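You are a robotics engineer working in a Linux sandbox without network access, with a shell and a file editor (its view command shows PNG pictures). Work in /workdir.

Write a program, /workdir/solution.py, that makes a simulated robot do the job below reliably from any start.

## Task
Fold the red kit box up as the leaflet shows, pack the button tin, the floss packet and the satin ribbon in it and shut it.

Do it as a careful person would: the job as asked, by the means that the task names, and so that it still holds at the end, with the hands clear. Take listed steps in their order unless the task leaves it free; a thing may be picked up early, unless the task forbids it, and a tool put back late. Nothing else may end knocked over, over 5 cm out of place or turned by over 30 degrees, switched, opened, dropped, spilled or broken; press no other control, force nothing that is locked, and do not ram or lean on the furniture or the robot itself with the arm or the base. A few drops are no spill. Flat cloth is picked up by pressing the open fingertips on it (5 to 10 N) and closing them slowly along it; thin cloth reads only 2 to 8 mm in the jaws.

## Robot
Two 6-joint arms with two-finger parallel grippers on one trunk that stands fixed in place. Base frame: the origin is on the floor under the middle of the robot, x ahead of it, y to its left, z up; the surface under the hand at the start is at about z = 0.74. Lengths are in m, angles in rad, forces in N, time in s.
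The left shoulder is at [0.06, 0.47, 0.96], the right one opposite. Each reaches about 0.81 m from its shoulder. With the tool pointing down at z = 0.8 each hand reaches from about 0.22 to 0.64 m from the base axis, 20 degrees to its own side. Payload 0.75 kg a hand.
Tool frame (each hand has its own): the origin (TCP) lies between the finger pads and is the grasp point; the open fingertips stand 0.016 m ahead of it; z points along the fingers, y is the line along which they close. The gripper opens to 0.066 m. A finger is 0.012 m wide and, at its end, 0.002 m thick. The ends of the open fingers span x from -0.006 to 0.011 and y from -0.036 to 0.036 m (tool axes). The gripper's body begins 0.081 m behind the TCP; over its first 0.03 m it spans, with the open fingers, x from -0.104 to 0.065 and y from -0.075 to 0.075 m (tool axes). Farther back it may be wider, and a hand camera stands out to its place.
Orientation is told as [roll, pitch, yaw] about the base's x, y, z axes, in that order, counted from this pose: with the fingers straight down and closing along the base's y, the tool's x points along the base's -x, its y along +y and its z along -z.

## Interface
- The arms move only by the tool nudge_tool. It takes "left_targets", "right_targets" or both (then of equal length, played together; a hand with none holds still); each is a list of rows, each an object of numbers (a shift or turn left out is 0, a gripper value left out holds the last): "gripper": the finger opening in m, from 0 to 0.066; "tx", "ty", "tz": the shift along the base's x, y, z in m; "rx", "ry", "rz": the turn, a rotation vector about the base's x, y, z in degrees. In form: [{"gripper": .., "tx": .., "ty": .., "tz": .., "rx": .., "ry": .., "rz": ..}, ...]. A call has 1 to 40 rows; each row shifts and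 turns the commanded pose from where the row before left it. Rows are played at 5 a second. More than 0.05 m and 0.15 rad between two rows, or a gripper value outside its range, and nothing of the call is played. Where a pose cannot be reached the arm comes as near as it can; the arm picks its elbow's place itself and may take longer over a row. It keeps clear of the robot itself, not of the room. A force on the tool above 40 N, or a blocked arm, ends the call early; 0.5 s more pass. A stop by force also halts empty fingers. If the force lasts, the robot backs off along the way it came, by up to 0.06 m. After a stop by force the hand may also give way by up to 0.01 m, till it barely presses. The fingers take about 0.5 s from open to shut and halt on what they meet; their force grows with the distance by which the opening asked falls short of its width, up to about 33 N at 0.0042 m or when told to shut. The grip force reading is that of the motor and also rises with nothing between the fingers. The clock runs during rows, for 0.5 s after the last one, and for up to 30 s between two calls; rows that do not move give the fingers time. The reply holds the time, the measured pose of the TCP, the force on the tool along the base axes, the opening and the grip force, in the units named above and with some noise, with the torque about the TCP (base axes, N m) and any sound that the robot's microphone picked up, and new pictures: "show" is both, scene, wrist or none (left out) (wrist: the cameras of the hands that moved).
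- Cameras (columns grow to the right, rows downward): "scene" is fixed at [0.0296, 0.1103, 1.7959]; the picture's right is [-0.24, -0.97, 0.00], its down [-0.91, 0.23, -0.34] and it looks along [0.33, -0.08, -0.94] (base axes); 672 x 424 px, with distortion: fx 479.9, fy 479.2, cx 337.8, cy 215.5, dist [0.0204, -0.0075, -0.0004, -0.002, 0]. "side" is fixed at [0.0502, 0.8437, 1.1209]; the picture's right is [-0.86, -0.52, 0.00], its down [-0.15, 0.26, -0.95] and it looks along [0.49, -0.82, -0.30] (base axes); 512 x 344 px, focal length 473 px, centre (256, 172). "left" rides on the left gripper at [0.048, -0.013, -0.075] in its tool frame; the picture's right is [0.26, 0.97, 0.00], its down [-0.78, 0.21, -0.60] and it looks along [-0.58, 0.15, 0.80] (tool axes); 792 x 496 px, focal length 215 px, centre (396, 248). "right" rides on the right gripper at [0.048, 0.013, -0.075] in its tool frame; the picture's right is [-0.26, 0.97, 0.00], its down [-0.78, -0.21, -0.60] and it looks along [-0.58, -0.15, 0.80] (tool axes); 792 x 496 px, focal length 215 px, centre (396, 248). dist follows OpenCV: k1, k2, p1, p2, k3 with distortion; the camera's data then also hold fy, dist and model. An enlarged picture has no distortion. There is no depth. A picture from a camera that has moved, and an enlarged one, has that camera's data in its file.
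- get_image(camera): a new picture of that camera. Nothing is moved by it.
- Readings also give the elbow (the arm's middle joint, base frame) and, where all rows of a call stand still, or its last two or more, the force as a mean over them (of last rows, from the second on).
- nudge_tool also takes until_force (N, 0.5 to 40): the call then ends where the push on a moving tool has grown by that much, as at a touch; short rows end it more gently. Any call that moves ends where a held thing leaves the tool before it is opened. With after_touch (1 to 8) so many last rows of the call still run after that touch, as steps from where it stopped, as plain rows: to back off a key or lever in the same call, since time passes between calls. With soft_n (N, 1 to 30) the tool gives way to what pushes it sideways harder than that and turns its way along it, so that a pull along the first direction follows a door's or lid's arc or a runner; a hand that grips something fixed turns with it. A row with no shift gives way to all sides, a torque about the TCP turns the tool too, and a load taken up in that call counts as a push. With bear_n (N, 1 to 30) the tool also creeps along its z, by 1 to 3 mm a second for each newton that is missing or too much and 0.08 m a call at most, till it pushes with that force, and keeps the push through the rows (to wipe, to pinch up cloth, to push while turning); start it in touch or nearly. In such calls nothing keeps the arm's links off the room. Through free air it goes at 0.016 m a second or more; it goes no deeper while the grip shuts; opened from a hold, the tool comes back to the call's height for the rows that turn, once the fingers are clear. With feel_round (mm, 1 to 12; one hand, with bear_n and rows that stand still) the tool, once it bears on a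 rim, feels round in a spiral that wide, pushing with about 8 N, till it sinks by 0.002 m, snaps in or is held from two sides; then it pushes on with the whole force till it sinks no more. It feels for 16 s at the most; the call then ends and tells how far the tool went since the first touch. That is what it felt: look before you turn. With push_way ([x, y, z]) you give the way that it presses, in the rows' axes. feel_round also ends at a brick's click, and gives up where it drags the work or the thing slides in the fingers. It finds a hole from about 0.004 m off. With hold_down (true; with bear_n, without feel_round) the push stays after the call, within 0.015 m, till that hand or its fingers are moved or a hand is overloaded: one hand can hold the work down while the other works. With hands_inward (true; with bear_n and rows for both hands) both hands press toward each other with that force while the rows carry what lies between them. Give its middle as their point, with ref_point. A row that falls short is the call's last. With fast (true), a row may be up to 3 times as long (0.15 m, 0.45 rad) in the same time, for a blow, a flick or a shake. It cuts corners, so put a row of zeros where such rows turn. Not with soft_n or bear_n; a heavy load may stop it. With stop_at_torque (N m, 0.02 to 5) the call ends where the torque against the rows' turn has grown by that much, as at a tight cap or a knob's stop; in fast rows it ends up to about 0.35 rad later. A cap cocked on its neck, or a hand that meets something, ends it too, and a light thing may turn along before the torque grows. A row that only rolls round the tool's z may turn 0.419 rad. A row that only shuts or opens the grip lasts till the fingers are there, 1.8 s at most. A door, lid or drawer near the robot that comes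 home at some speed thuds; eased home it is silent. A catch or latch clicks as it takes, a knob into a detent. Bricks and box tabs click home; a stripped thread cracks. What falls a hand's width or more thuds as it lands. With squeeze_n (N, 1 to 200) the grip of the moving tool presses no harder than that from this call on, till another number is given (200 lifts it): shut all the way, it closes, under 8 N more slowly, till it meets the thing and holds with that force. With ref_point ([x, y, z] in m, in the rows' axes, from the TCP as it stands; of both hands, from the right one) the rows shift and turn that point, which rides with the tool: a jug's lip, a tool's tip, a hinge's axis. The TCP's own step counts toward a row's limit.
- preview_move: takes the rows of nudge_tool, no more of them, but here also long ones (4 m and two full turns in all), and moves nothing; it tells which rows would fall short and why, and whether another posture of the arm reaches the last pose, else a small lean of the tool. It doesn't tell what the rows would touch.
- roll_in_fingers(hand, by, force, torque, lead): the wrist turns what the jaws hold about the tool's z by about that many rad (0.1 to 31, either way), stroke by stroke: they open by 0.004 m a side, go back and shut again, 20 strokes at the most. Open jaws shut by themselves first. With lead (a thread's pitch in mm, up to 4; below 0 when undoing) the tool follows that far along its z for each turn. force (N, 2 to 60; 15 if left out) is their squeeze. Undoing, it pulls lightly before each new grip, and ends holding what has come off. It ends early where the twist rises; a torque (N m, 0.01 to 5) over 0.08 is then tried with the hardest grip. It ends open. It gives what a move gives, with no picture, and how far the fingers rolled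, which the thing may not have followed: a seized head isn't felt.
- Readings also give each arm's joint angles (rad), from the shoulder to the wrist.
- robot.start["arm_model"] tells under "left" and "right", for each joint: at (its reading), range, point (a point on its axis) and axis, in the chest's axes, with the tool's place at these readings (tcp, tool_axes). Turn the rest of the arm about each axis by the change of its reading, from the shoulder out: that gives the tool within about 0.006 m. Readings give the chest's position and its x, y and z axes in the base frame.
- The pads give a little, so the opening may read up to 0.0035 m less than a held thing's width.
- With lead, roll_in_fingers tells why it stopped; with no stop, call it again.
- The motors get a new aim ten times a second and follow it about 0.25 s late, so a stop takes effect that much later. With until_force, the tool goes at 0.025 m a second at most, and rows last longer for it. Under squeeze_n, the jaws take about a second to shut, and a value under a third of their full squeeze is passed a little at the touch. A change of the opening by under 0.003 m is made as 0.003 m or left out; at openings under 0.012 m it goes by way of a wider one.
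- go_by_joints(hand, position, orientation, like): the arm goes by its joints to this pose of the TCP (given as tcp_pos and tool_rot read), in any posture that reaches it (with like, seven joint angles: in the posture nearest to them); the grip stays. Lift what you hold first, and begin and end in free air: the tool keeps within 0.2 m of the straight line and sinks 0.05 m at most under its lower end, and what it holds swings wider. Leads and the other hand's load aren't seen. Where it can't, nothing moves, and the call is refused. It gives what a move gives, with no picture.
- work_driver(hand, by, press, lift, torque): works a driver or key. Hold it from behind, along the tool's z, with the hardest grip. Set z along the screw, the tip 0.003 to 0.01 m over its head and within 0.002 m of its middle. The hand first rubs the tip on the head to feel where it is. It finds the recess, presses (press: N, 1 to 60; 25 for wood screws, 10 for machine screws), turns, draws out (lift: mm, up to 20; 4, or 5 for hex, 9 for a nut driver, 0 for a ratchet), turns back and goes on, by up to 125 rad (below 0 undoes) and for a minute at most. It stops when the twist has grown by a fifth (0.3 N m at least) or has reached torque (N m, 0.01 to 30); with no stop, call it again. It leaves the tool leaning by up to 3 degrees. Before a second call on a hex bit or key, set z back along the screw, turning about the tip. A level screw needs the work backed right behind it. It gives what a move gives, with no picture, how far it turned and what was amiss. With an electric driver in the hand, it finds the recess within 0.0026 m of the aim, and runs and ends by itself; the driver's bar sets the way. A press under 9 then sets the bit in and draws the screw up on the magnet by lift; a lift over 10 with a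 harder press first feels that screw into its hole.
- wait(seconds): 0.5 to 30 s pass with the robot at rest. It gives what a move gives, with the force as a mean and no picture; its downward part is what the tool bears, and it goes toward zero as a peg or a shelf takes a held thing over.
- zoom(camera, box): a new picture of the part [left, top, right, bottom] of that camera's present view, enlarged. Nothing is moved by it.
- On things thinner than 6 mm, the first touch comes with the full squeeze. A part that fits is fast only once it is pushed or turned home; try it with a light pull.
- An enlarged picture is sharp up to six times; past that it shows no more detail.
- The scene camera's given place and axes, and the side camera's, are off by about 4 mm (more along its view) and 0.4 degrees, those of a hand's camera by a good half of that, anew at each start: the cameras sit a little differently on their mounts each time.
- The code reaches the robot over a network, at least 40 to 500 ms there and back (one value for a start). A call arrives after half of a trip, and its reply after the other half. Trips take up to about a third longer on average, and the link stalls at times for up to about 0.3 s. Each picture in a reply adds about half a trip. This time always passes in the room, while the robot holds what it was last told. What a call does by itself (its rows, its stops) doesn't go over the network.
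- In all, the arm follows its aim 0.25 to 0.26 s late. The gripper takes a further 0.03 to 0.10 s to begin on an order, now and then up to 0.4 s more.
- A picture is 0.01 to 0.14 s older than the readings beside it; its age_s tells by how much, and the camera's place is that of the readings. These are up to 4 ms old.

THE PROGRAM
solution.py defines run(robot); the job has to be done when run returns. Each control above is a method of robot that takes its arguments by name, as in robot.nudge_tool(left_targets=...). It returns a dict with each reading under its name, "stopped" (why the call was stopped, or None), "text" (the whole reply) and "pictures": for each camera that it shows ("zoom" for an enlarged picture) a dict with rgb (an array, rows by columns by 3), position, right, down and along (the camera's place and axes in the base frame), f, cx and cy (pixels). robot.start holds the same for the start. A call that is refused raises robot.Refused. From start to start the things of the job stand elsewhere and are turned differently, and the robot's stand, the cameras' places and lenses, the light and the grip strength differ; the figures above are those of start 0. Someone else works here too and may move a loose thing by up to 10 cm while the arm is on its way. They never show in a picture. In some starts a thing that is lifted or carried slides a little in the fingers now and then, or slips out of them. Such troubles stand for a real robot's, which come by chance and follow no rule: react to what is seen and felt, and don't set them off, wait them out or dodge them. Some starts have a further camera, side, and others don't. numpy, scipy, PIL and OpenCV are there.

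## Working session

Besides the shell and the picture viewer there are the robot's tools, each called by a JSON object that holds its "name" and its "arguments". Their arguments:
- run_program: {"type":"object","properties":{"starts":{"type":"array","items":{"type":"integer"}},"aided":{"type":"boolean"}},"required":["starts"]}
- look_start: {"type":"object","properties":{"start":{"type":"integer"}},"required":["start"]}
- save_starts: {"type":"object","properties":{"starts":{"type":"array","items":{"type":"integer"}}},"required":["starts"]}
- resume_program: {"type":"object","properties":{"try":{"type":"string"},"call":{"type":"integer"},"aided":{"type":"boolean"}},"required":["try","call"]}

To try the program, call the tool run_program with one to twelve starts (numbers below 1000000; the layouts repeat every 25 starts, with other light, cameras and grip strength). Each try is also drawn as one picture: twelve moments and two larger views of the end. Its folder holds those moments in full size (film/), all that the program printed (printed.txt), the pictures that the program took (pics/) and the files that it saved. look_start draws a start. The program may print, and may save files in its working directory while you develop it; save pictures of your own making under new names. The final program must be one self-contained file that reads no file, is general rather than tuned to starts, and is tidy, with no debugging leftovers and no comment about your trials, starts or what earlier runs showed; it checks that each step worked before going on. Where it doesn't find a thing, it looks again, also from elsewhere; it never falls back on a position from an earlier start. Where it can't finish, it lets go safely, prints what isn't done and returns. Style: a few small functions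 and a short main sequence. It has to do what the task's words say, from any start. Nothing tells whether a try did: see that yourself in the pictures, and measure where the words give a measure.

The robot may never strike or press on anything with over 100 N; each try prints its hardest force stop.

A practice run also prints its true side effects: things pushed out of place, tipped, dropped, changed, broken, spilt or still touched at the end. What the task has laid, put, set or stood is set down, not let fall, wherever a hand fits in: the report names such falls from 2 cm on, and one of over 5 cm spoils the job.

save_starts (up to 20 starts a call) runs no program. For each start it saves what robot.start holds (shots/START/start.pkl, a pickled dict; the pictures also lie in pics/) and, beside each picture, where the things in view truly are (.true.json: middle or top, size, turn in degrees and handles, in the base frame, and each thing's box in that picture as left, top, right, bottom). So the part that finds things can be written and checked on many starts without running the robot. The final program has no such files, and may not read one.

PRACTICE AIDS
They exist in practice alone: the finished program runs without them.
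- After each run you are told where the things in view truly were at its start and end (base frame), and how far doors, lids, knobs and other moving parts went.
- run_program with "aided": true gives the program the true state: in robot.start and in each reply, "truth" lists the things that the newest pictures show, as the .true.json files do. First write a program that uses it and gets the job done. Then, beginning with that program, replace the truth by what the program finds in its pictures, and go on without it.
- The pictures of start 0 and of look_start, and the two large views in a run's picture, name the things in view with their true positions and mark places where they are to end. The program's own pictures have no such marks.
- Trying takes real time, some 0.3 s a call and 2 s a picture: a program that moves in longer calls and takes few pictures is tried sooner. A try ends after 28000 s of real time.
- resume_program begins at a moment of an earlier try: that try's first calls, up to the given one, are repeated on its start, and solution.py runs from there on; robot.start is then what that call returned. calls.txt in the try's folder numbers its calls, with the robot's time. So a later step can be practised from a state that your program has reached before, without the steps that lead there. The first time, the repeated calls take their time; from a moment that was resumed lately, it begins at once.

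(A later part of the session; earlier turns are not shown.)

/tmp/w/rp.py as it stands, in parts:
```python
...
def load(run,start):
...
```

{"name": "run_program", "arguments": {"starts": [21,9,5,3], "aided": true}}

```text
start 21: the program ran to its end; ended at 1405 s after 500 calls; force stops 0; side effects: none; picture: runs/082_start21/film.png
truly, at the start (base frame, m): red kit box middle [0.414, 0.131, 0.741], turned -176.0 degrees; button tin middle [0.502, 0.416, 0.749], turned -117.0 degrees; red kit box inside top [0.414, 0.13, 0.742], turned -176.0 degrees; floss packet middle [0.432, 0.32, 0.751], turned 22.0 degrees; satin ribbon middle [0.606, -0.411, 0.749], turned 109.0 degrees; red kit box right lid wing middle [0.333, -0.097, 0.741], turned to 0.0 degrees (shut 90.0, open 0.0); red kit box right back ear middle [0.316, 0.013, 0.741], turned to 0.0 degrees (shut 90.0, open 0.0); red kit box lid middle [0.431, -0.086, 0.741], turned to 0.0 degrees (shut 90.0, open 0.0); red kit box back wall middle [0.423, 0.021, 0.741], turned to -0.0 degrees (shut 90.0, open 0.0); red kit box inner wall middle [0.401, 0.298, 0.741], turned to -0.0 degrees (shut 90.0, open 0.0); red kit box wall top middle [0.404, 0.27, 0.741], turned to -0.0 degrees (shut 90.0, open 0.0); red kit box front wall middle [0.406, 0.242, 0.741], turned to -0.0 degrees (shut 90.0, open 0.0); red kit box lid flap middle [0.439, -0.188, 0.741], turned to 0.0 degrees (shut 90.0, open 0.0); red kit box right side middle [0.307, 0.123, 0.741], turned to -0.0 degrees (shut 90.0, open 0.0); red kit box left lid wing middle [0.529, -0.082, 0.741], turned to 0.0 degrees (shut 90.0, open 0.0); red kit box right front ear middle [0.299, 0.234, 0.741], turned to -0.0 degrees (shut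 90.0, open 0.0)
truly, at the end (base frame, m): red kit box middle [0.39, -0.005, 0.741], turned -179.0 degrees; button tin middle [0.419, 0.02, 0.751], turned -89.0 degrees; red kit box inside top [0.39, -0.006, 0.742], turned -179.0 degrees; floss packet middle [0.358, 0.017, 0.751], turned 90.0 degrees; satin ribbon middle [0.412, -0.05, 0.751], turned 20.0 degrees; corner post middle [0.37, -0.85, 0.793], turned -90.0 degrees; red kit box right back ear middle [0.338, -0.088, 0.767], turned to 89.6 degrees (shut 90.0, open 0.0)
truly, parts that move: red kit box right lid wing turns from 90 (shut) to 0 (open) degrees: 0 at the start, 0 to 157.5 on the way, 93.5 at the end; red kit box right back ear turns from 90 (shut) to 0 (open) degrees: 0 at the start, -24.4 to 165.9 on the way, 89.6 at the end; red kit box lid turns from 90 (shut) to 0 (open) degrees: 0 at the start, -1.4 to 93.2 on the way, 93.2 at the end; red kit box back wall turns from 90 (shut) to 0 (open) degrees: -0 at the start, -0.5 to 90.6 on the way, 88.9 at the end; red kit box inner wall turns from 90 (shut) to 0 (open) degrees: -0 at the start, -0 to 124.5 on the way, 86.6 at the end; red kit box wall top turns from 90 (shut) to 0 (open) degrees: -0 at the start, -0.1 to 93.8 on the way, 92.6 at the end; red kit box front wall turns from 90 (shut) to 0 (open) degrees: -0 at the start, -0 to 90.5 on the way, 89.5 at the end; red kit box lid flap turns from 90 (shut) to 0 (open) degrees: 0 at the start, -15.5 to 115.8 on the way, 86.8 at the end

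start 9: the program ran to its end; ended at 1304 s after 459 calls; force stops 0; side effects: none; picture: runs/082_start9/film.png
truly, at the start (base frame, m): red kit box middle [0.436, -0.056, 0.741], turned 11.0 degrees; button tin middle [0.652, 0.386, 0.749], turned 138.0 degrees; red kit box inside top [0.435, -0.055, 0.742], turned 11.0 degrees; floss packet middle [0.439, 0.378, 0.749], turned 170.0 degrees; satin ribbon middle [0.473, -0.321, 0.749], turned -15.0 degrees; red kit box left side middle [0.33, -0.075, 0.741], turned to 0.0 degrees (shut 90.0, open 0.0); red kit box left front ear middle [0.351, -0.185, 0.741], turned to -0.0 degrees (shut 90.0, open 0.0); red kit box lid middle [0.396, 0.158, 0.741], turned to 0.0 degrees (shut 90.0, open 0.0); red kit box lid flap middle [0.377, 0.259, 0.741], turned to 0.0 degrees (shut 90.0, open 0.0); red kit box front wall middle [0.456, -0.165, 0.741], turned to -0.0 degrees (shut 90.0, open 0.0); red kit box left lid wing middle [0.298, 0.144, 0.741], turned to 0.0 degrees (shut 90.0, open 0.0); red kit box wall top middle [0.461, -0.193, 0.741], turned to -0.0 degrees (shut 90.0, open 0.0); red kit box left back ear middle [0.31, 0.033, 0.741], turned to 0.0 degrees (shut 90.0, open 0.0); red kit box right lid wing middle [0.491, 0.18, 0.741], turned to 0.0 degrees (shut 90.0, open 0.0); red kit box inner wall middle [0.466, -0.22, 0.741], turned to -0.0 degrees (shut 90.0, open 0.0); red kit box back wall middle [0.415, 0.053, 0.741], turned to -0.0 degrees (shut 90.0, open 0.0)
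truly, at the end (base frame, m): red kit box middle [0.406, -0.009, 0.741], turned -2.0 degrees; button tin middle [0.436, 0.023, 0.751], turned 88.0 degrees; red kit box inside top [0.406, -0.007, 0.742], turned -2.0 degrees; floss packet middle [0.377, 0.018, 0.751], turned -91.0 degrees; satin ribbon middle [0.427, -0.052, 0.751], turned 74.0 degrees; red kit box wall top middle [0.404, -0.091, 0.793], turned to 90.1 degrees (shut 90.0, open 0.0); red kit box left front ear middle [0.352, -0.089, 0.767], turned to 89.6 degrees (shut 90.0, open 0.0)
truly, parts that move: red kit box left side turns from 90 (shut) to 0 (open) degrees: 0 at the start, 0 to 148 on the way, 89.2 at the end; red kit box left front ear turns from 90 (shut) to 0 (open) degrees: -0 at the start, -25.1 to 133.9 on the way, 89.6 at the end; red kit box lid turns from 90 (shut) to 0 (open) degrees: 0 at the start, -1.6 to 91.6 on the way, 91.6 at the end; red kit box lid flap turns from 90 (shut) to 0 (open) degrees: 0 at the start, -14.7 to 123.7 on the way, 88.3 at the end; red kit box front wall turns from 90 (shut) to 0 (open) degrees: -0 at the start, -0 to 90.7 on the way, 89.5 at the end; red kit box left lid wing turns from 90 (shut) to 0 (open) degrees: 0 at the start, 0 to 156.1 on the way, 92.7 at the end; red kit box wall top turns from 90 (shut) to 0 (open) degrees: -0 at the start, -0 to 91.6 on the way, 90.1 at the end; red kit box left back ear turns from 90 (shut) to 0 (open) degrees: 0 at the start, -25 to 163.7 on the way, 96.6 at the end

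start 5: the program ran to its end; ended at 1170 s after 442 calls; force stops 0; side effects: none; picture: runs/082_start5/film.png
truly, at the start (base frame, m): red kit box middle [0.452, 0.09, 0.741], turned 4.0 degrees; button tin middle [0.322, 0.495, 0.749], turned 65.0 degrees; red kit box inside top [0.452, 0.091, 0.742], turned 4.0 degrees; floss packet middle [0.47, 0.531, 0.749], turned 169.0 degrees; satin ribbon middle [0.466, -0.221, 0.749], turned 75.0 degrees; red kit box left side middle [0.346, 0.082, 0.741], turned to -0.0 degrees (shut 90.0, open 0.0); red kit box left front ear middle [0.354, -0.029, 0.741], turned to -0.0 degrees (shut 90.0, open 0.0); red kit box left back ear middle [0.338, 0.192, 0.741], turned to 0.0 degrees (shut 90.0, open 0.0); red kit box front wall middle [0.461, -0.02, 0.741], turned to -0.0 degrees (shut 90.0, open 0.0); red kit box wall top middle [0.463, -0.048, 0.741], turned to -0.0 degrees (shut 90.0, open 0.0); red kit box inner wall middle [0.465, -0.076, 0.741], turned to -0.0 degrees (shut 90.0, open 0.0); red kit box back wall middle [0.444, 0.201, 0.741], turned to -0.0 degrees (shut 90.0, open 0.0); red kit box lid flap middle [0.428, 0.41, 0.741], turned to 0.0 degrees (shut 90.0, open 0.0); red kit box lid middle [0.436, 0.307, 0.741], turned to 0.0 degrees (shut 90.0, open 0.0); red kit box left lid wing middle [0.338, 0.304, 0.741], turned to 0.0 degrees (shut 90.0, open 0.0); red kit box right side middle [0.559, 0.098, 0.741], turned to -0.0 degrees (shut 90.0, open 0.0)
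truly, at the end (base frame, m): red kit box middle [0.396, -0.006, 0.741], turned -1.0 degrees; button tin middle [0.423, 0.027, 0.751], turned 90.0 degrees; red kit box inside top [0.396, -0.005, 0.742], turned -1.0 degrees; floss packet middle [0.367, 0.023, 0.751], turned 88.0 degrees; satin ribbon middle [0.415, -0.05, 0.751], turned 167.0 degrees; corner post middle [0.32, -0.75, 0.793], turned -90.0 degrees; corner post middle [0.32, -0.81, 0.793], turned -90.0 degrees; door panel middle [0.436, -0.775, 0.793], turned -90.0 degrees; red kit box wall top middle [0.394, -0.088, 0.793], turned to 90.9 degrees (shut 90.0, open 0.0); red kit box left front ear middle [0.342, -0.087, 0.767], turned to 89.6 degrees (shut 90.0, open 0.0); corner post middle [0.32, -0.87, 0.793], turned -90.0 degrees
truly, parts that move: red kit box left side turns from 90 (shut) to 0 (open) degrees: -0 at the start, -0 to 147.8 on the way, 89.4 at the end; red kit box left front ear turns from 90 (shut) to 0 (open) degrees: -0 at the start, -24.5 to 132.2 on the way, 89.6 at the end; red kit box left back ear turns from 90 (shut) to 0 (open) degrees: 0 at the start, -24.4 to 165.5 on the way, 96.6 at the end; red kit box front wall turns from 90 (shut) to 0 (open) degrees: -0 at the start, -0 to 91.1 on the way, 89.5 at the end; red kit box wall top turns from 90 (shut) to 0 (open) degrees: -0 at the start, -0 to 92.5 on the way, 90.9 at the end; red kit box inner wall turns from 90 (shut) to 0 (open) degrees: -0 at the start, -0.1 to 124.1 on the way, 88.3 at the end; red kit box back wall turns from 90 (shut) to 0 (open) degrees: -0 at the start, -0.4 to 90.6 on the way, 88.4 at the end; red kit box lid flap turns from 90 (shut) to 0 (open) degrees: 0 at the start, -15.7 to 124.1 on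 the way, 88 at the end

start 3: the program ran to its end; ended at 1201 s after 459 calls; force stops 0; side effects: none; picture: runs/082_start3/film.png
truly, at the start (base frame, m): red kit box middle [0.502, 0.2, 0.741], turned 161.0 degrees; button tin middle [0.6, 0.381, 0.751], turned 104.0 degrees; red kit box inside top [0.501, 0.199, 0.742], turned 161.0 degrees; floss packet middle [0.718, 0.427, 0.749], turned -29.0 degrees; satin ribbon middle [0.455, -0.302, 0.749], turned -123.0 degrees; red kit box right front ear middle [0.437, 0.34, 0.741], turned to -0.0 degrees (shut 90.0, open 0.0); red kit box right side middle [0.4, 0.235, 0.741], turned to -0.0 degrees (shut 90.0, open 0.0); red kit box right lid wing middle [0.337, 0.022, 0.741], turned to 0.0 degrees (shut 90.0, open 0.0); red kit box front wall middle [0.537, 0.305, 0.741], turned to -0.0 degrees (shut 90.0, open 0.0); red kit box right back ear middle [0.365, 0.13, 0.741], turned to 0.0 degrees (shut 90.0, open 0.0); red kit box wall top middle [0.547, 0.332, 0.741], turned to -0.0 degrees (shut 90.0, open 0.0); red kit box inner wall middle [0.556, 0.358, 0.741], turned to -0.0 degrees (shut 90.0, open 0.0); red kit box lid flap middle [0.398, -0.103, 0.741], turned to 0.0 degrees (shut 90.0, open 0.0); red kit box lid middle [0.431, -0.006, 0.741], turned to 0.0 degrees (shut 90.0, open 0.0); red kit box back wall middle [0.466, 0.095, 0.741], turned to -0.0 degrees (shut 90.0, open 0.0); red kit box left lid wing middle [0.523, -0.041, 0.741], turned to 0.0 degrees (shut 90.0, open 0.0)
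truly, at the end (base frame, m): red kit box middle [0.397, 0.003, 0.741], turned -180.0 degrees; button tin middle [0.422, 0.035, 0.751], turned -89.0 degrees; red kit box inside top [0.397, 0.002, 0.742], turned -180.0 degrees; floss packet middle [0.364, 0.027, 0.751], turned -90.0 degrees; satin ribbon middle [0.42, -0.039, 0.751], turned -34.0 degrees; corner post middle [0.42, -0.8, 0.793], turned -90.0 degrees; red kit box right front ear middle [0.345, 0.086, 0.767], turned to 89.6 degrees (shut 90.0, open 0.0); red kit box wall top middle [0.397, 0.086, 0.793], turned to 95.4 degrees (shut 90.0, open 0.0)
truly, parts that move: red kit box right front ear turns from 90 (shut) to 0 (open) degrees: -0 at the start, -27.7 to 134 on the way, 89.6 at the end; red kit box right side turns from 90 (shut) to 0 (open) degrees: -0 at the start, -0 to 149.5 on the way, 89.7 at the end; red kit box right lid wing turns from 90 (shut) to 0 (open) degrees: 0 at the start, 0 to 158.2 on the way, 94.1 at the end; red kit box front wall turns from 90 (shut) to 0 (open) degrees: -0 at the start, -0 to 90.5 on the way, 89.5 at the end; red kit box right back ear turns from 90 (shut) to 0 (open) degrees: 0 at the start, -27.7 to 165.1 on the way, 96.4 at the end; red kit box wall top turns from 90 (shut) to 0 (open) degrees: -0 at the start, -0 to 101.5 on the way, 95.4 at the end; red kit box inner wall turns from 90 (shut) to 0 (open) degrees: -0 at the start, -0.1 to 92.2 on the way, 83.8 at the end; red kit box lid flap turns from 90 (shut) to 0 (open) degrees: 0 at the start, -14.5 to 124 on the way, 86.6 at the end
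```

```bash
cd /workdir; python3 dev/b.py 082 | sed 's/.*| ears#/ears#/' | cut -c1-1100; python3 - <<'EOF'
import pickle,glob
for d in sorted(glob.glob('/workdir/runs/082*')):
    sn,looks,calls=pickle.load(open(d+'/dev.pkl','rb'))
    print(d[-8:],[(l['n'],*(round(l['true'][1][k]) for k in ('back','lid','flap','near back ear','far back ear'))) for l in looks if l['n']>sn['flap'][0]])
EOF
```

```text
##### 082_start21
ears#119: -2/-1 75/75 -11/-10 73/73 | front#152: 13/12 43/49 | lock#183: clicks 89/90 | fear#194: 0/-1 97/98 | near_ear#214: -10/-10 98/99 | back7#263: -1/0 -1/0 -1/0 -1/1 26/27 92/88(e4) 19/19 | fwing#288: -2/0 13/11 89/88 | nwing#370: -1/0 0/0 0/0 1/0 2/0 0/0 1/1 {Trouble: the near wing doesn't come up} -1/1 5/5 31/31 95/94 | flap#382: 15/19 62/62 | back#422: 21/22 33/33 | tin#437: . . . . | floss#453: . . . . | ribbon#469: . . . . | shut#493: back 76/33 lid 101/93 | {END (392,-8,0.4) front=90 rim=93 inner=179 back=33 lid=93 flap=87 fs=89 ffe=90 fbe=97 fw=88 ns=89 nfe=90 nbe=90 nw=94 t=1405}
##### 082_start3
ears#133: -1/-1 73/74 -13/-13 76/75 | front#176: 1/0 -1/0 -0/0 -0/1 19/18 44/46 | lock#207: clicks 89/90 | fear#218: -1/-1 97/98 | near_ear#238: -13/-13 101/98 | back7#272: 2/0 8/10 91/87(e3) 22/22 | fwing#297: -3/0 11/11 90/90 | nwing#322: 13/12 96/94 | flap#334: 19/22 64/64 | back#366: 21/22 34/34 | tin#381: . . . . | floss#413: . . . . . . . . | ribbon#428: . . . . | shut#452: back 94/34 lid 84/93 | {END (400,1,-0.2) front=90 rim=95 inner=179 back=34 lid=93 flap=87 fs=90 ffe=90 fbe=98 fw=89 ns=90 nfe=90 nbe=98 nw=94 t=1201}
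##### 082_start5
ears#114: -2/-1 73/74 -12/-10 73/73 | front#162: 0/0 0/0 1/1 27/25 44/42 | lock#205: {forced retry} {#176 F front 53/51 inner 80/80} clicks 97/90 | fear#216: -2/-1 99/98 | near_ear#236: -11/-10 100/99 | back7#270: 18/17 92/88 24/24 | fwing#295: -1/0 9/12 90/90 | nwing#320: 1/0 10/11 96/95 | flap#332: 23/24 63/63 | back#364: 21/21 34/35 | tin#379: . . . . | floss#394: . . . . | ribbon#411: {#397 ribbon [ 475. -428. 0.] err [-13.7 12.8] close_in} . . . . | shut#435: back 93/34 lid 85/92 | {END (397,-5,-1.3) front=90 rim=91 inner=179 back=34 lid=92 flap=88 fs=89 ffe=90 fbe=98 fw=90 ns=89 nfe=90 nbe=98 nw=95 t=1169}
##### 082_start9
ears#119: -1/-1 75/76 -11/-11 76/75 | front#167: 0/0 -0/0 2/2 24/22 42/42 | lock#210: {forced retry} {#181 F front 54/51 inner 91/90} clicks 89/90 | fear#221: -1/-1 100/98 | near_ear#241: -12/-11 103/98 | back7#280: 0/0 17/17 91/88 25/24 | fwing#305: 1/0 13/12 87/87 | nwing#330: 12/10 94/93 | flap#342: 22/24 63/63 | back#374: 21/21 34/34 | tin#398: . . . . . . | floss#413: . . . . | ribbon#428: . . . . | shut#452: back 93/34 lid 85/92 | {END (400,-7,-1.1) front=90 rim=90 inner=179 back=34 lid=92 flap=88 fs=89 ffe=90 fbe=98 fw=88 ns=89 nfe=90 nbe=97 nw=93 t=1304}
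_start21 [(391, 0, 0, 62, 98, 97), (399, 0, 0, 62, 98, 97), (404, 0, 0, 62, 98, 97), (414, 22, 0, 49, 98, 97), (421, 33, 0, 49, 98, 97), (431, 33, -1, 49, 98, 97), (447, 33, -1, 49, 98, 97), (463, 33, -1, 49, 98, 97), (475, 33, -1, 49, 98, 97), (492, 33, 93, 87, 98, 97)]
2_start3 [(343, 0, 0, 63, 98, 98), (348, 0, 0, 63, 98, 98), (358, 22, 0, 49, 98, 98), (365, 34, 0, 49, 98, 98), (375, 34, -1, 49, 98, 98), (407, 34, -1, 49, 98, 98), (422, 34, -1, 49, 98, 98), (434, 34, -1, 49, 98, 98), (451, 34, 93, 87, 98, 98)]
2_start5 [(341, 0, 0, 63, 98, 98), (346, 0, 0, 63, 98, 98), (356, 21, 0, 50, 98, 98), (363, 35, 0, 50, 98, 98), (373, 34, -1, 50, 98, 98), (388, 34, -1, 50, 98, 98), (405, 34, -1, 50, 98, 98), (417, 34, -1, 50, 98, 98), (434, 34, 92, 88, 98, 98)]
2_start9 [(351, 0, 0, 62, 97, 98), (356, 0, 0, 62, 97, 98), (366, 21, 0, 50, 97, 98), (373, 34, 0, 49, 97, 98), (392, 34, -1, 49, 97, 98), (407, 34, -1, 49, 97, 98), (422, 34, -1, 49, 97, 98), (434, 34, -1, 49, 97, 98), (451, 34, 92, 88, 97, 98)]
```

```bash
cd /workdir; grep -h "^RES" runs/05*/printed.txt | cut -c1-190 | tail -24; for f in runs/069_start21 runs/060_start21 runs/061_start21; do [ -f $f/printed.txt ] && grep -v '^$' $f/printed.txt | sed -n '/== fwing/,/== nwing/p' | cut -c1-50 | tr '\n' ';' | tr -s ' '; echo; done; grep -v '^$' runs/082_start21/printed.txt | sed -n '/== fwing/,/== nwing/p' | cut -c1-70 | tr '\n' ';' | tr -s ' '
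```

```text
RES inner 7,7(h6 F9)R1.6 7,7(h4 F10)R1.5 x 8,8(h5 F8)R1.3 30,30(h11 F-1)R3.8 11,11(h5 F6)R3.7 10,10(h7 F12)R4.0 11,11(h6 F9)R3.7 13,13(h8 F19)R3.5 41,42(h14 F3)R13.1 27,27(h11 F10)R12.9 37,3
RES flap 4,4(h1 F10)R0.6 6,6(h3 F9) 6,7(h3 F4) -0,-0(h7 F-0) 4,4(h3 F8) 6,6(h4 F2) 5,5(h3 F12) 0,0(h4 F7) 4,4(h3 F17)R0.7 7,7(h5 F15) -0,-0(h9 F-1) 5,5(h3 F11)R0.6
RES far wing 5,5(h3 F10) x 7,7(h3 F13) x x 7,7(h4 F9) 2,2(h0 F17)R0.9 6,6(h2 F19) x x x 7,0(h4 F15)
RES inner 7,7(h4 F7)R1.7 9,9(h6 F9)R1.3 x 28,29(h6 F8)R1.0 4,4(h4 F9)R2.1 8,9(h5 F4)R1.3 9,9(h5 F12)R1.5 9,11(h5 F7)R0.7 9,9(h7 F18)R1.5 36,37(h11 F12)R11.1 24,24(h8 F10)R10.3 29,35(h9 F6)R1
RES flap 7,8(h4 F7) 6,6(h3 F9)R0.6 6,6(h3 F7) -0,-0(h9 F-0) 5,5(h4 F9) -0,-0(h11 F-4) 6,6(h4 F12) 6,6(h3 F11) 6,6(h4 F17) 6,6(h5 F13) -0,-0(h10 F-1) 6,6(h3 F8)
RES far wing 8,8(h5 F20) x 8,8(h4 F17) x x 6,6(h3 F15) 6,6(h3 F22) 7,7(h3 F14) 5,5(h3 F25) x x 8,8(h5 F9)
RES inner 6,7(h4 F8)R1.7 8,8(h5 F8)R1.3 x 8,8(h5 F9)R1.2 6,6(h4 F10)R1.7 7,7(h4 F4)R1.3 6,6(h4 F16)R1.7 10,10(h6 F8)R1.3 8,8(h6 F18)R1.2 7,8(h6 F13)R1.2 0,0(h13 F-1) 2,2(h11 F-0)R1.9
RES flap 14 22 {} 6(h4 r42 F6) 10(h7 r42 F9) 0(h14 r17 F-1) R0.0
RES flap 14 0 {'P': 15} 6(h5 r42 F14) 0(h15 r9 F0) R0.2
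RES flap 5 10 {'P': 15} 7(h5 r42 F14) 13(h9 r41 F12) 17(h13 r40 F13) 25(h18 r39 F14) 35(h23 r36 F15) 42(h29 r33 F13) 82(h36 r13 F6) R28.3
RES inner 14 22 {} 6(h6 r47 F7) 11(h10 r47 F9) 0(h18 r30 F-1) R0.0
RES inner 14 0 {'P': 15} 6(h6 r47 F13) 0(h11 r47 F13) R0.5
RES inner 25 0 {'P': 15} 7(h5 r48 F14) 1(h17 r19 F-1) R1.4
RES inner 35 0 {} 26(h10 r33 F-2) 28(h14 r32 F-1) 30(h16 r32 F1) 32(h19 r32 F1) 36(h24 r29 F2) 39(h26 r28 F1) 42(h29 r26 F1) R8.3
RES flap 14 22 {} 5(h3 r43 F8) 9(h6 r42 F8) 13(h10 r42 F9) 0(h17 r12 F-1) R0.4
RES flap 14 0 {'P': 15} 8(h5 r42 F13) 12(h8 r41 F12) 18(h14 r40 F12) 6(h19 r37 F5) 6(h23 r3 F1) 6(h25 r3 F0) 6(h27 r2 F1) R5.7
RES inner 14 22 {} 7(h5 r48 F9) 11(h8 r47 F10) 17(h14 r46 F9) 0(h19 r34 F-0) R0.0
RES inner 14 0 {'P': 15} 8(h6 r46 F11) 1(h17 r19 F0) R1.0
RES inner 25 0 {'P': 15} 37(h12 r37 F10) 40(h16 r28 F2) 44(h18 r26 F3) 48(h22 r24 F1) 50(h24 r23 F1) 53(h27 r22 F2) 56(h30 r19 F2) R22.5
RES flap 14 22 {} 7(h4 r42 F6) 11(h8 r42 F6) 0(h14 r17 F0) R0.1
RES flap 14 0 {'P': 15} 7(h5 r41 F13) 12(h9 r40 F12) 0(h18 r9 F0) R0.3
RES flap 5 10 {'P': 15} 7(h5 r40 F8) 11(h7 r40 F11) 16(h11 r40 F14) 21(h16 r39 F13) 31(h21 r36 F14) 40(h27 r32 F13) 61(h38 r22 F10) R29.8
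RES inner 14 22 {} 8(h6 r47 F9) 13(h11 r46 F11) 18(h16 r45 F9) 22(h19 r44 F10) 25(h22 r43 F10) 0(h28 r28 F1) R0.5
RES inner 14 0 {'P': 15} 9(h8 r47 F16) 12(h11 r46 F16) 19(h17 r45 F15) 24(h21 r43 F14) 31(h26 r41 F15) 39(h32 r38 F15) 55(h40 r31 F12) R20.3
== fwing #269 t=804; #278 F (431,163,0.8) ; #283 L nw -1/0 ; #288 L nw 4/2 ; #293 L nw 32/32 ; #299 L nw 95/94 ;== nwing #299 t=893;


== fwing #288 t=811; #297 F (432,164,0.3) ; #302 L nw -1/0 ; #307 L nw 0/0 ; #312 L nw 0/0 ; #317 L nw 1/0 ; #322 L nw 2/0 ; #327 L nw 0/0 ; #332 L nw 1/1 ;Trouble: the near wing doesn't come up; #341 F (418,160,6.7) ; #349 F (426,165,3.4) ; #354 L nw -1/1 ; #359 L nw 5/5 ; #364 L nw 31/31 ; #370 L nw 95/94 ;== nwing #370 t=1037;
```

```bash
cd /workdir; ls; ls src dev; wc -l src/*; cat src/f_fold.py
```

```text
dev
pics
runs
shots
solution.py
src
start0
dev:
afresh.py
all.py
b.py
check.py
common.py
drop.py
e1.py
e2.py
e3.py
e4.py
e5.py
e6.py
harness.py
kin.py
lib0.py
lib1.py
lift.py
looks.py
mk.py
mont.py
off.py
order.py
p.sh
post.py
q.sh
r61.py
r63.py
r65.py
r71.py
r72.py
relock.py
replay.py
s1.py
s10.py
s11.py
s12.py
s2.py
s3.py
s4.py
s5.py
s6.py
s7.py
s8.py
s9.py
show.sh
solution_059.py
solution_067_clean.py
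solution_073_clean.py
solution_074_clean.py
solution_078_clean.py
solution_079_clean.py
src_079
tolock.py
vis0.py

src:
a_geom.py
b_arm.py
c_box.py
d_vision.py
e_job.py
f_fold.py
g_pack.py
h_shut.py
y_main.py
   69 src/a_geom.py
  205 src/b_arm.py
   97 src/c_box.py
  346 src/d_vision.py
  179 src/e_job.py
  421 src/f_fold.py
  229 src/g_pack.py
   86 src/h_shut.py
   89 src/y_main.py
 1721 total


# ----------------------------------------------------------------- folding

def slide(job, target):
    """Slide the box to a place, with a fingertip of each hand on it."""
    angles, plans = job.box.angles, {}
    on_front = 0 if angles["front"] > 20 else 40 if angles["near side"] > 20 else 105
    spots = np.array([[0, on_front, CARD / 2], [0, -200, CARD / 2]])
    tracks = np.stack([carry(blend(job.box.frame, target, share), spots * (1 + share / 100))
                       for share in np.linspace(0, 1, 6)], axis=1)
    seconds = norm(tracks[:, -1] - tracks[:, 0], axis=1).max() / 60
    for arm, track in sorted(zip((job.front, job.rear), tracks), key=lambda hand: -norm(hand[0].load)):
        way = unit(track[-1] - track[0])
        track = track + np.outer(np.linspace(0, 8, 6), way)
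        for lean in (0.35, 0.6, 0.85):
            R = tool_axes(Z + lean * (arm.side * Y - 0.3 * X), X + arm.side * Y)
            start, *poses = (pose(place - fingertip(R, SHUT, toward=[-Z]), R) for place in track)
            if arm.reaches(start, raised(start, 90), poses[-1], raised(poses[-1], 70)):
                break
        let_up(arm)
        job.fly(arm, raised(start, 15), SHUT)
        plans[arm] = (arm.move(start, seconds=0.4) + arm.bear(-8 * Z) + arm.bear(4 * way - 8 * Z)
                      + arm.move(*poses, speed=200, seconds=seconds))
    play(plans)
    play({arm: arm.bear(0 * Z) + arm.move(raised(arm.goal, 70), speed=100) for arm in plans})
    job.box.frame = target
    stand_by(job, job.rear, 360)
    survey(job, job.front, doubt=10)


def press(job, arm, spot, R, load):
    """Set the shut fingers on a spot of the box and keep pushing."""
    T = pose(carry(job.box.frame, spot) - fingertip(R, SHUT, toward=[-Z]), R)
    let_up(arm)
    job.fly(arm, raised(T, 15), SHUT)
    arm.send(arm.move(T) + arm.bear(load))


def hold(job, arm, y, brace=np.zeros(3), lean=28):
    """Hold the box down on the table, braced against a push."""
    end = end_of(job, arm)
    press(job, arm, (0, y, CARD / 2), job.box.axes((0, lean) * end[:2], Y * end), brace - 25 * Z)


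def spread_for(name):
    """The opening that keeps the idle finger off the card, and the gripper off its neighbours."""
    return OPEN if PANELS[name][1][0] else 40


def at_edge(job, name, along, R, radius, angle=0, above=0):
    """The pose with a fingertip on the level of a panel's outer face, at this distance from its crease."""
    flat = Box(job.box.frame)
    outward = flat.way(PANELS[name][1])
    spot = flat.folded({name: angle}).spot(name, along, radius, above - CARD / 2)
    return pose(spot - fingertip(R, spread_for(name), outward, [-Z, -outward]), R)


def lift_edge(job, arm, name, at, length, force):
    """Push a fingertip against a flat panel's edge and swing it up."""
    flat, out = Box(job.box.frame), PANELS[name][1]
    outward = flat.way(out)
    job.fly(arm, at(length + 22, above=12), spread_for(name))
    arm.send(arm.move(at(length + 6)) + arm.bear(-6 * (Z + outward)) + arm.move(at(length - 2), speed=15)
             + arm.bear(-6 * Z - (force + 2) * outward) + 2 * [STILL])
    arm.send(arm.bear(-force * outward) + 2 * [STILL])
    rows = []
    for angle in (2, 6, 12, 18, 24, 30, 36, 42):
        arm.load = -force * flat.folded({name: angle / 2}).way(out, name)
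        rows += arm.step(arm.solve(at(length - 2, angle)))
    arm.send(rows + [STILL] + arm.bear(0 * Z) + arm.move(at(length + 10, 40), at(length + 22, 12)))
    job.box.angles[name] = 15


def set_ajar(job, arm, name, along, length, R):
    """Lift a panel by its edge till a finger fits under it; try harder, and at a slant, where the finger slips."""
    slanted = turn(np.cross(Z, job.box.way(PANELS[name][1])), 12)[:3, :3] @ R
    for force, axes in [(10, R), (15, R), (15, slanted)] * 3:
        if job.box.slope(name) > 6:
            return
        at = partial(at_edge, job, name, along, axes)
        outside = at(length + 24)
        if axes is R or arm.reaches(outside, at(length - 4, 42), arm.above(outside, job.headroom(arm) + 45)):
            lift_edge(job, arm, name, at, length, force)
            look(job, arm, name)
    if job.box.slope(name) <= 6:
        raise Trouble(f"the {name} doesn't come up")


def touching(box, name, along, out, R, opening, finger=None, depth=0):
    """The pose in which a fingertip touches a panel's outer face."""
    tip = fingertip(R, opening, finger, [box.way(Z, name)], depth)
    return pose(box.spot(name, along, out, -CARD / 2) - tip, R)


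def crease(job, arm, name, least, push):
    """Fold a panel over and hold it there, till it springs back to no less than `least` degrees."""
    top, extra, seconds = (least + 7) / 0.57, 0, 8
    survey(job, arm, name)
    for attempt in range(5):
        if job.box.angles[name] >= least:
            return
        if attempt and job.box.angles[name] > 45:
            extra, seconds = min(9, extra + least + 4 - job.box.angles[name]), seconds + 5
        way_back = push(min(172, top + extra))
        job.robot.wait(seconds=seconds)
        arm.go(*way_back)
        job.box.angles[name] = least + 4
        survey(job, arm, name)
    raise Trouble(f"the {name} doesn't stay folded")


def fold_flap(job, arm, name, least, along, length, R):
    """Get a finger under a flap that lies on the table, and fold it over."""
    outward = job.box.way(PANELS[name][1])

    def at(angle, out=length - 10):
        return touching(job.box.folded({name: angle}), name, along, out, R, spread_for(name), outward)

    def push(top):
        set_ajar(job, arm, name, along, length, R)
        first = max(job.box.angles[name] - 30, 3)
        job.fly(arm, at(first, length + 12), spread_for(name))
        arm.go(*map(at, np.linspace(first, top, 16)))
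        return map(at, np.linspace(top, least - 25, 10))

    crease(job, arm, name, least, push)


def fold_side(job, end):
    out = ENDS[end] * X
    hold(job, job.rear, -38, job.box.way(5 * out))
    fold_flap(job, job.front, end + " side", 83, 12, 52, job.box.axes((12 * out[0], 22), Y))


def fold_front_ear(job, end):
    """Take an ear between the slightly open fingers and turn it in."""
    arm, name, sign = job.front, end + " front ear", ENDS[end]

    def at(box, opening):
        R = tool_axes(Z, -sign * box.way(Y, name))
        return touching(box, name, sign * 101, 46, R, opening, -box.way(Z, name))

    def sweep(start, stop):
        return [at(job.box.folded({name: a, end + " side": 88}), 8) for a in np.linspace(start, stop, 14)]

    def push(top):
        job.fly(arm, pose(job.box.way(-10 * Z, name)) @ at(job.box, 26), 26)
        rows = arm.move(*sweep(job.box.angles[name], top))
        arm.send([dict(rows[0], gripper=0.008), *rows[1:]])
        return sweep(top, 70)

    crease(job, arm, name, 70, push)


def fold_front_ears(job):
    hold(job, job.rear, -110)
    for end in ENDS:
        fold_front_ear(job, end)


def fold_front_wall(job):
    """Lift the wall's outer half, the inner wall, till a finger fits under it, and swing both up against the ears."""
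    arm, R = job.front, job.box.axes((0, 38), X)

    def at(front, inner, out):
        return touching(job.box.folded({"front": front, "inner": inner}), "inner", 20, out, R, SHUT)

    def push(top):
        if job.box.slope("inner") <= 6:
            hold(job, job.rear, 95, job.box.way(5 * Y), lean=33)
            set_ajar(job, arm, "inner", 0, 50, job.box.axes((22, 17), X))
        hold(job, job.rear, -60, job.box.way(5 * Y))
        first, upright = max(job.box.angles["front"] - 30, 0), (86, 35, 35)
        job.fly(arm, at(first, 3, 62), SHUT)
        arm.go(*(at(*shape) for shape in np.linspace((first, 3, 42), upright, 16)))
        job.box.angles["inner"] = 25
        return (at(*shape) for shape in np.linspace(upright, (25, 15, 35), 8))

    crease(job, arm, "front", 36, push)


def stand_side(job, end):
    """Push a side upright, so that its ear is low enough for the inner wall to pass over it."""
    name, R = end + " side", job.box.axes((0, 20), Y)
    outside, inside = (touching(job.box.folded({name: a}), name, 10, 42, R, OPEN, job.box.way(PANELS[name][1]))
                       for a in (62, 97))
    job.fly(job.front, outside, OPEN)
    job.front.send(job.front.move(inside) + 2 * [STILL] + job.front.move(outside))


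def spanning(box, one, other):
    """Pose and opening that put the two fingertips on two spots."""
    R = tool_axes(Z - unit(other - one)[2] * unit(other - one), box.way(X))
    return pose((one + other) / 2 - fingertip(R, SHUT), R), min(OPEN, norm(other - one))


def follow(arm, stations, **options):
    """Go through poses and openings, one in each row."""
    rows = arm.move(stations[0][0], speed=100)
    rows = [dict(row, gripper=stations[0][1] / 1000) for row in rows]
    for T, opening in stations:
        rows += [dict(row, gripper=opening / 1000) for row in arm.step(arm.solve(T))]
    arm.send(rows, **options)


def straddling(box, front, roll):
    """One fingertip on the inner wall; the other trails it till it comes to lie on the upright front wall."""
    box = box.folded({"front": front, "inner": roll, "rim": max(box.angles["rim"], roll - 125)})
    inner = box.spot("inner", 45, np.interp(roll, (110, 150), (42, 35)), -CARD / 2)
    outer = box.spot("front", 45, min(42, inner[2] - TABLE), -CARD / 2)
    return spanning(box, inner, outer if front > 84 and roll > 76 else inner + box.way((0, 40, -29)))


def on_hem(box, y, lean):
    R = box.axes((0, lean), X)
    return pose(carry(box.frame, (45, y, 13)) - fingertip(R, SHUT), R)


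@contextmanager
def despite_slip(holder):
    """The card may spring off a fingertip as it snaps in. That halts both arms, so hold the box down again."""
    load = holder.load
    try:
        yield
    except Slip:
        holder.send(holder.bear(load))


def roll_over(job):
    """Push the front wall upright again and roll the inner wall over the ears."""
    arm, front, roll = job.front, max(job.box.angles["front"] - 22, 15), np.clip(job.box.angles["inner"] - 8, 15, 90)
    stations = [straddling(job.box, a, roll) for a in np.arange(front, 84, 5)]
    stations += [straddling(job.box, 85, a) for a in np.arange(172, roll, -4.5)[::-1]]
    job.fly(arm, *stations[0])
    while stations:
        with despite_slip(job.rear):
            return follow(arm, stations, squeeze_n=15)
        del stations[:2 + np.argmin([norm(carry(T - arm.goal, -50 * Z)) for T, _ in stations])]


def pinch_hem(job):
    """Pinch the inner wall against the front wall, low down and with a rocking move. False if it jams."""
    arm = job.front
    start, rocked, end = (on_hem(job.box, *place) for place in ((75, -4), (79, 12), (82, 0)))
    for attempt in range(4):
        with despite_slip(job.rear):
            arm.send([{"gripper": 0.024}] + arm.move(start), squeeze_n=200)
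            arm.send([{"gripper": 0.0}] + 2 * [STILL] + arm.move(rocked, seconds=1) + arm.move(end, seconds=1))
            if arm.opening < 10:
                return True
    return False


def seat_tabs(job):
    """Press on the rim with the other hand, and ease the pinch so that the tabs drop into their slots."""
    pincher, arm, R = job.front, job.rear, job.box.axes((-26, -4), Y)
    T = pose(carry(job.box.frame, (-55, 82, 56)) - fingertip(R, SHUT, toward=[-Z]), R)
    over, aside = T @ pose(-20 * Z), pose(job.box.way((0, -220, 30))) @ T
    let_up(arm)
    arm.go(pose(job.box.way((0, -60, 50))) @ arm.goal, speed=100)
    job.fly(arm, aside)
    arm.send(arm.move(over, speed=100) + arm.move(T))
    for force in (30, 18, 32):
        arm.send(arm.bear(-force * Z))
        pincher.grip(12)
        pincher.grip(SHUT)
    pincher.grip(30)
    arm.send(arm.bear(0 * Z) + arm.move(over) + arm.move(aside, speed=100))


def front_stands(job):
    """An unlocked front wall springs back."""
    locked = {end + part: 90 for end in ENDS for part in (" side", " front ear")}
    locked.update(front=90, rim=90, inner=180)
    job.box.angles.update(locked)
    survey(job, job.front, "front")
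    stands = job.box.angles["front"] > 78
    job.box.angles.update(locked if stands else dict(front=50, rim=0, inner=90))
    return stands


def lock_front_wall(job):
    """Roll the front wall over the ears and lock its two tabs, which click, in the base."""
    for attempt in range(5):
        hold(job, job.rear, -60, job.box.way(5 * Y))
        for end in ENDS:
            stand_side(job, end)
        roll_over(job)
        pinched = pinch_hem(job)
        if pinched:
            seat_tabs(job)
        job.front.grip(OPEN)
        if (sum(arm.clicks for arm in job.arms) >= 2 or pinched and attempt >= 2) and front_stands(job):
            return
        survey(job, job.front, "front", "inner")
    raise Trouble("the front wall doesn't lock")


def hold_by_rim(job):
    press(job, job.front, (0, 81, 53), job.box.axes((0, 30), Y), -12 * Z)


def fold_back_ear(job, end):
    """Sweep an ear round with one finger. It has to stay in past the back wall's crease, or it blocks that wall."""
    arm, name, R = job.rear, end + " back ear", job.box.axes((0, -8), -Y)

    def at(angle):
        return touching(job.box.folded({name: angle}), name, ENDS[end] * 111, 42, R, OPEN,
                        job.box.way(-ENDS[end] * X), depth=18)

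    def push(top):
        first = job.box.angles[name] - 20 if job.box.angles[name] > 40 else min(job.box.angles[name], 0) - 16
        job.fly(arm, at(first), OPEN)
        arm.go(*map(at, np.linspace(first, top, 20)))
        return map(at, np.linspace(top, 70, 10))

    hold_by_rim(job)
    crease(job, arm, name, 88, push)


def on_flap(box, back, slope):
    """The pose that grips the lid's flap, which rises at this slope."""
    box = box.folded({"back": back, "lid": 0, "flap": slope - back})
    R = tool_axes(box.way(-Y, "flap"), box.way(X))
    return pose(box.spot("flap", 0, 22) - fingertip(R, SHUT), R)


def swing_lid(job, start, stop):
    """Swing the lid by its flap, pulled taut so that only the back wall's crease gives."""
    arm, rows = job.rear, []
    for back, slope in np.linspace(start, stop, 2 + int(abs(stop[0] - start[0]) / 3.5)):
        arm.load = job.box.folded({"back": back}).way(-4 * Y, "back")
        rows += arm.step(arm.solve(on_flap(job.box, back, slope)))
    arm.send(rows)
    job.box.angles.update(back=stop[0], flap=stop[1] - stop[0])


def leave_flap(arm):
    arm.send(arm.bear(0 * Z))
    arm.grip(36)
    arm.go(arm.goal @ pose(-60 * Z))


def hold_lid_down(job, x, y, brace):
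    press(job, job.front, (x, y, CARD / 2), job.box.axes((0, 28), Y), job.box.way(brace) - 25 * Z)
    job.box.angles["back"] = 0


def fold_back_wall(job):
    """Lift the flap's edge to get hold of it, swing the back wall upright, and lay the lid down for its own folds."""
    arm, flat, upright = job.rear, (0, 48), (92, 76)
    hold_lid_down(job, 0, -160, -5 * Y)
    survey(job, arm, "flap")
    set_ajar(job, arm, "flap", 0, 44.8, job.box.axes((16, -5), X))
    job.fly(arm, pose(job.box.way(-28 * Y)) @ on_flap(job.box, *flat), 40)
    arm.go(on_flap(job.box, *flat))
    arm.grip(SHUT, 15)
    hold(job, job.front, 15, lean=20)
    swing_lid(job, flat, upright)
    look(job, arm, "back", doubt=1)
    reached = job.box.angles["back"]
    swing_lid(job, upright, flat)
    job.robot.wait(seconds=5)
    leave_flap(arm)
    survey(job, arm, "flap")
    if reached < 75:
        raise Trouble("the back wall doesn't come up")


def fold_wing(job, end):
    out = ENDS[end] * X
    hold_lid_down(job, -35 * out[0], -195, 5 * out)
    fold_flap(job, job.rear, end + " wing", 86, -255, 44.7, job.box.axes((12 * out[0], -18 - 6 * out[0]), -Y))


def fold_lid_flap(job):
    hold_lid_down(job, 0, -160, -5 * Y)
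    fold_flap(job, job.rear, "flap", 58, 0, 44.8, job.box.axes((16, -5), X))


def lift_lid(job):
    """Swing the lid far enough up that it stays ajar."""
    start, end = ((back, back + job.box.angles["flap"]) for back in (job.box.angles["back"], 24))
    top = (82, 102)
    job.fly(job.rear, on_flap(job.box, *start), 40)
    job.rear.grip(SHUT, 15)
    swing_lid(job, start, top)
    job.robot.wait(seconds=3)
    swing_lid(job, top, end)
    leave_flap(job.rear)


def under_lid(box, back):
    """The pose in which the shut fingers bear the lid from behind."""
    lean, out = np.interp(back, (13, 26), (56, 78)), np.interp(back, (20, 40, 90), (154, 130, 50))
    return touching(box.folded({"back": back, "lid": 0}), "lid", 0, out, box.axes((0, -lean), X), SHUT, depth=8)


def raise_back_wall(job):
    arm, first = job.rear, np.clip(0.72 * job.box.angles["back"], 12, 24)
    job.fly(arm, pose(job.box.way(-35 * Y)) @ under_lid(job.box, first), SHUT)
    arm.go(*(under_lid(job.box, a) for a in np.linspace(first, 90, 20)))


def stand_lid(job):
    """Lift the lid till a finger fits under it, and then push it upright again."""
    hold(job, job.front, 15, lean=20)
    for attempt in range(5):
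        survey(job, job.rear, "back")
        if job.box.angles["back"] > 27:
            return let_up(job.front)
        if job.box.angles["back"] < 15:
            lift_lid(job)
            continue
        raise_back_wall(job)
        job.robot.wait(seconds=8)
        job.rear.go(*(under_lid(job.box, a) for a in np.linspace(90, 22, 16)))
        job.rear.go(pose(job.box.way(-50 * Y)) @ job.rear.goal)
        job.box.angles["back"] = 34
    raise Trouble("the lid doesn't stay up")
```

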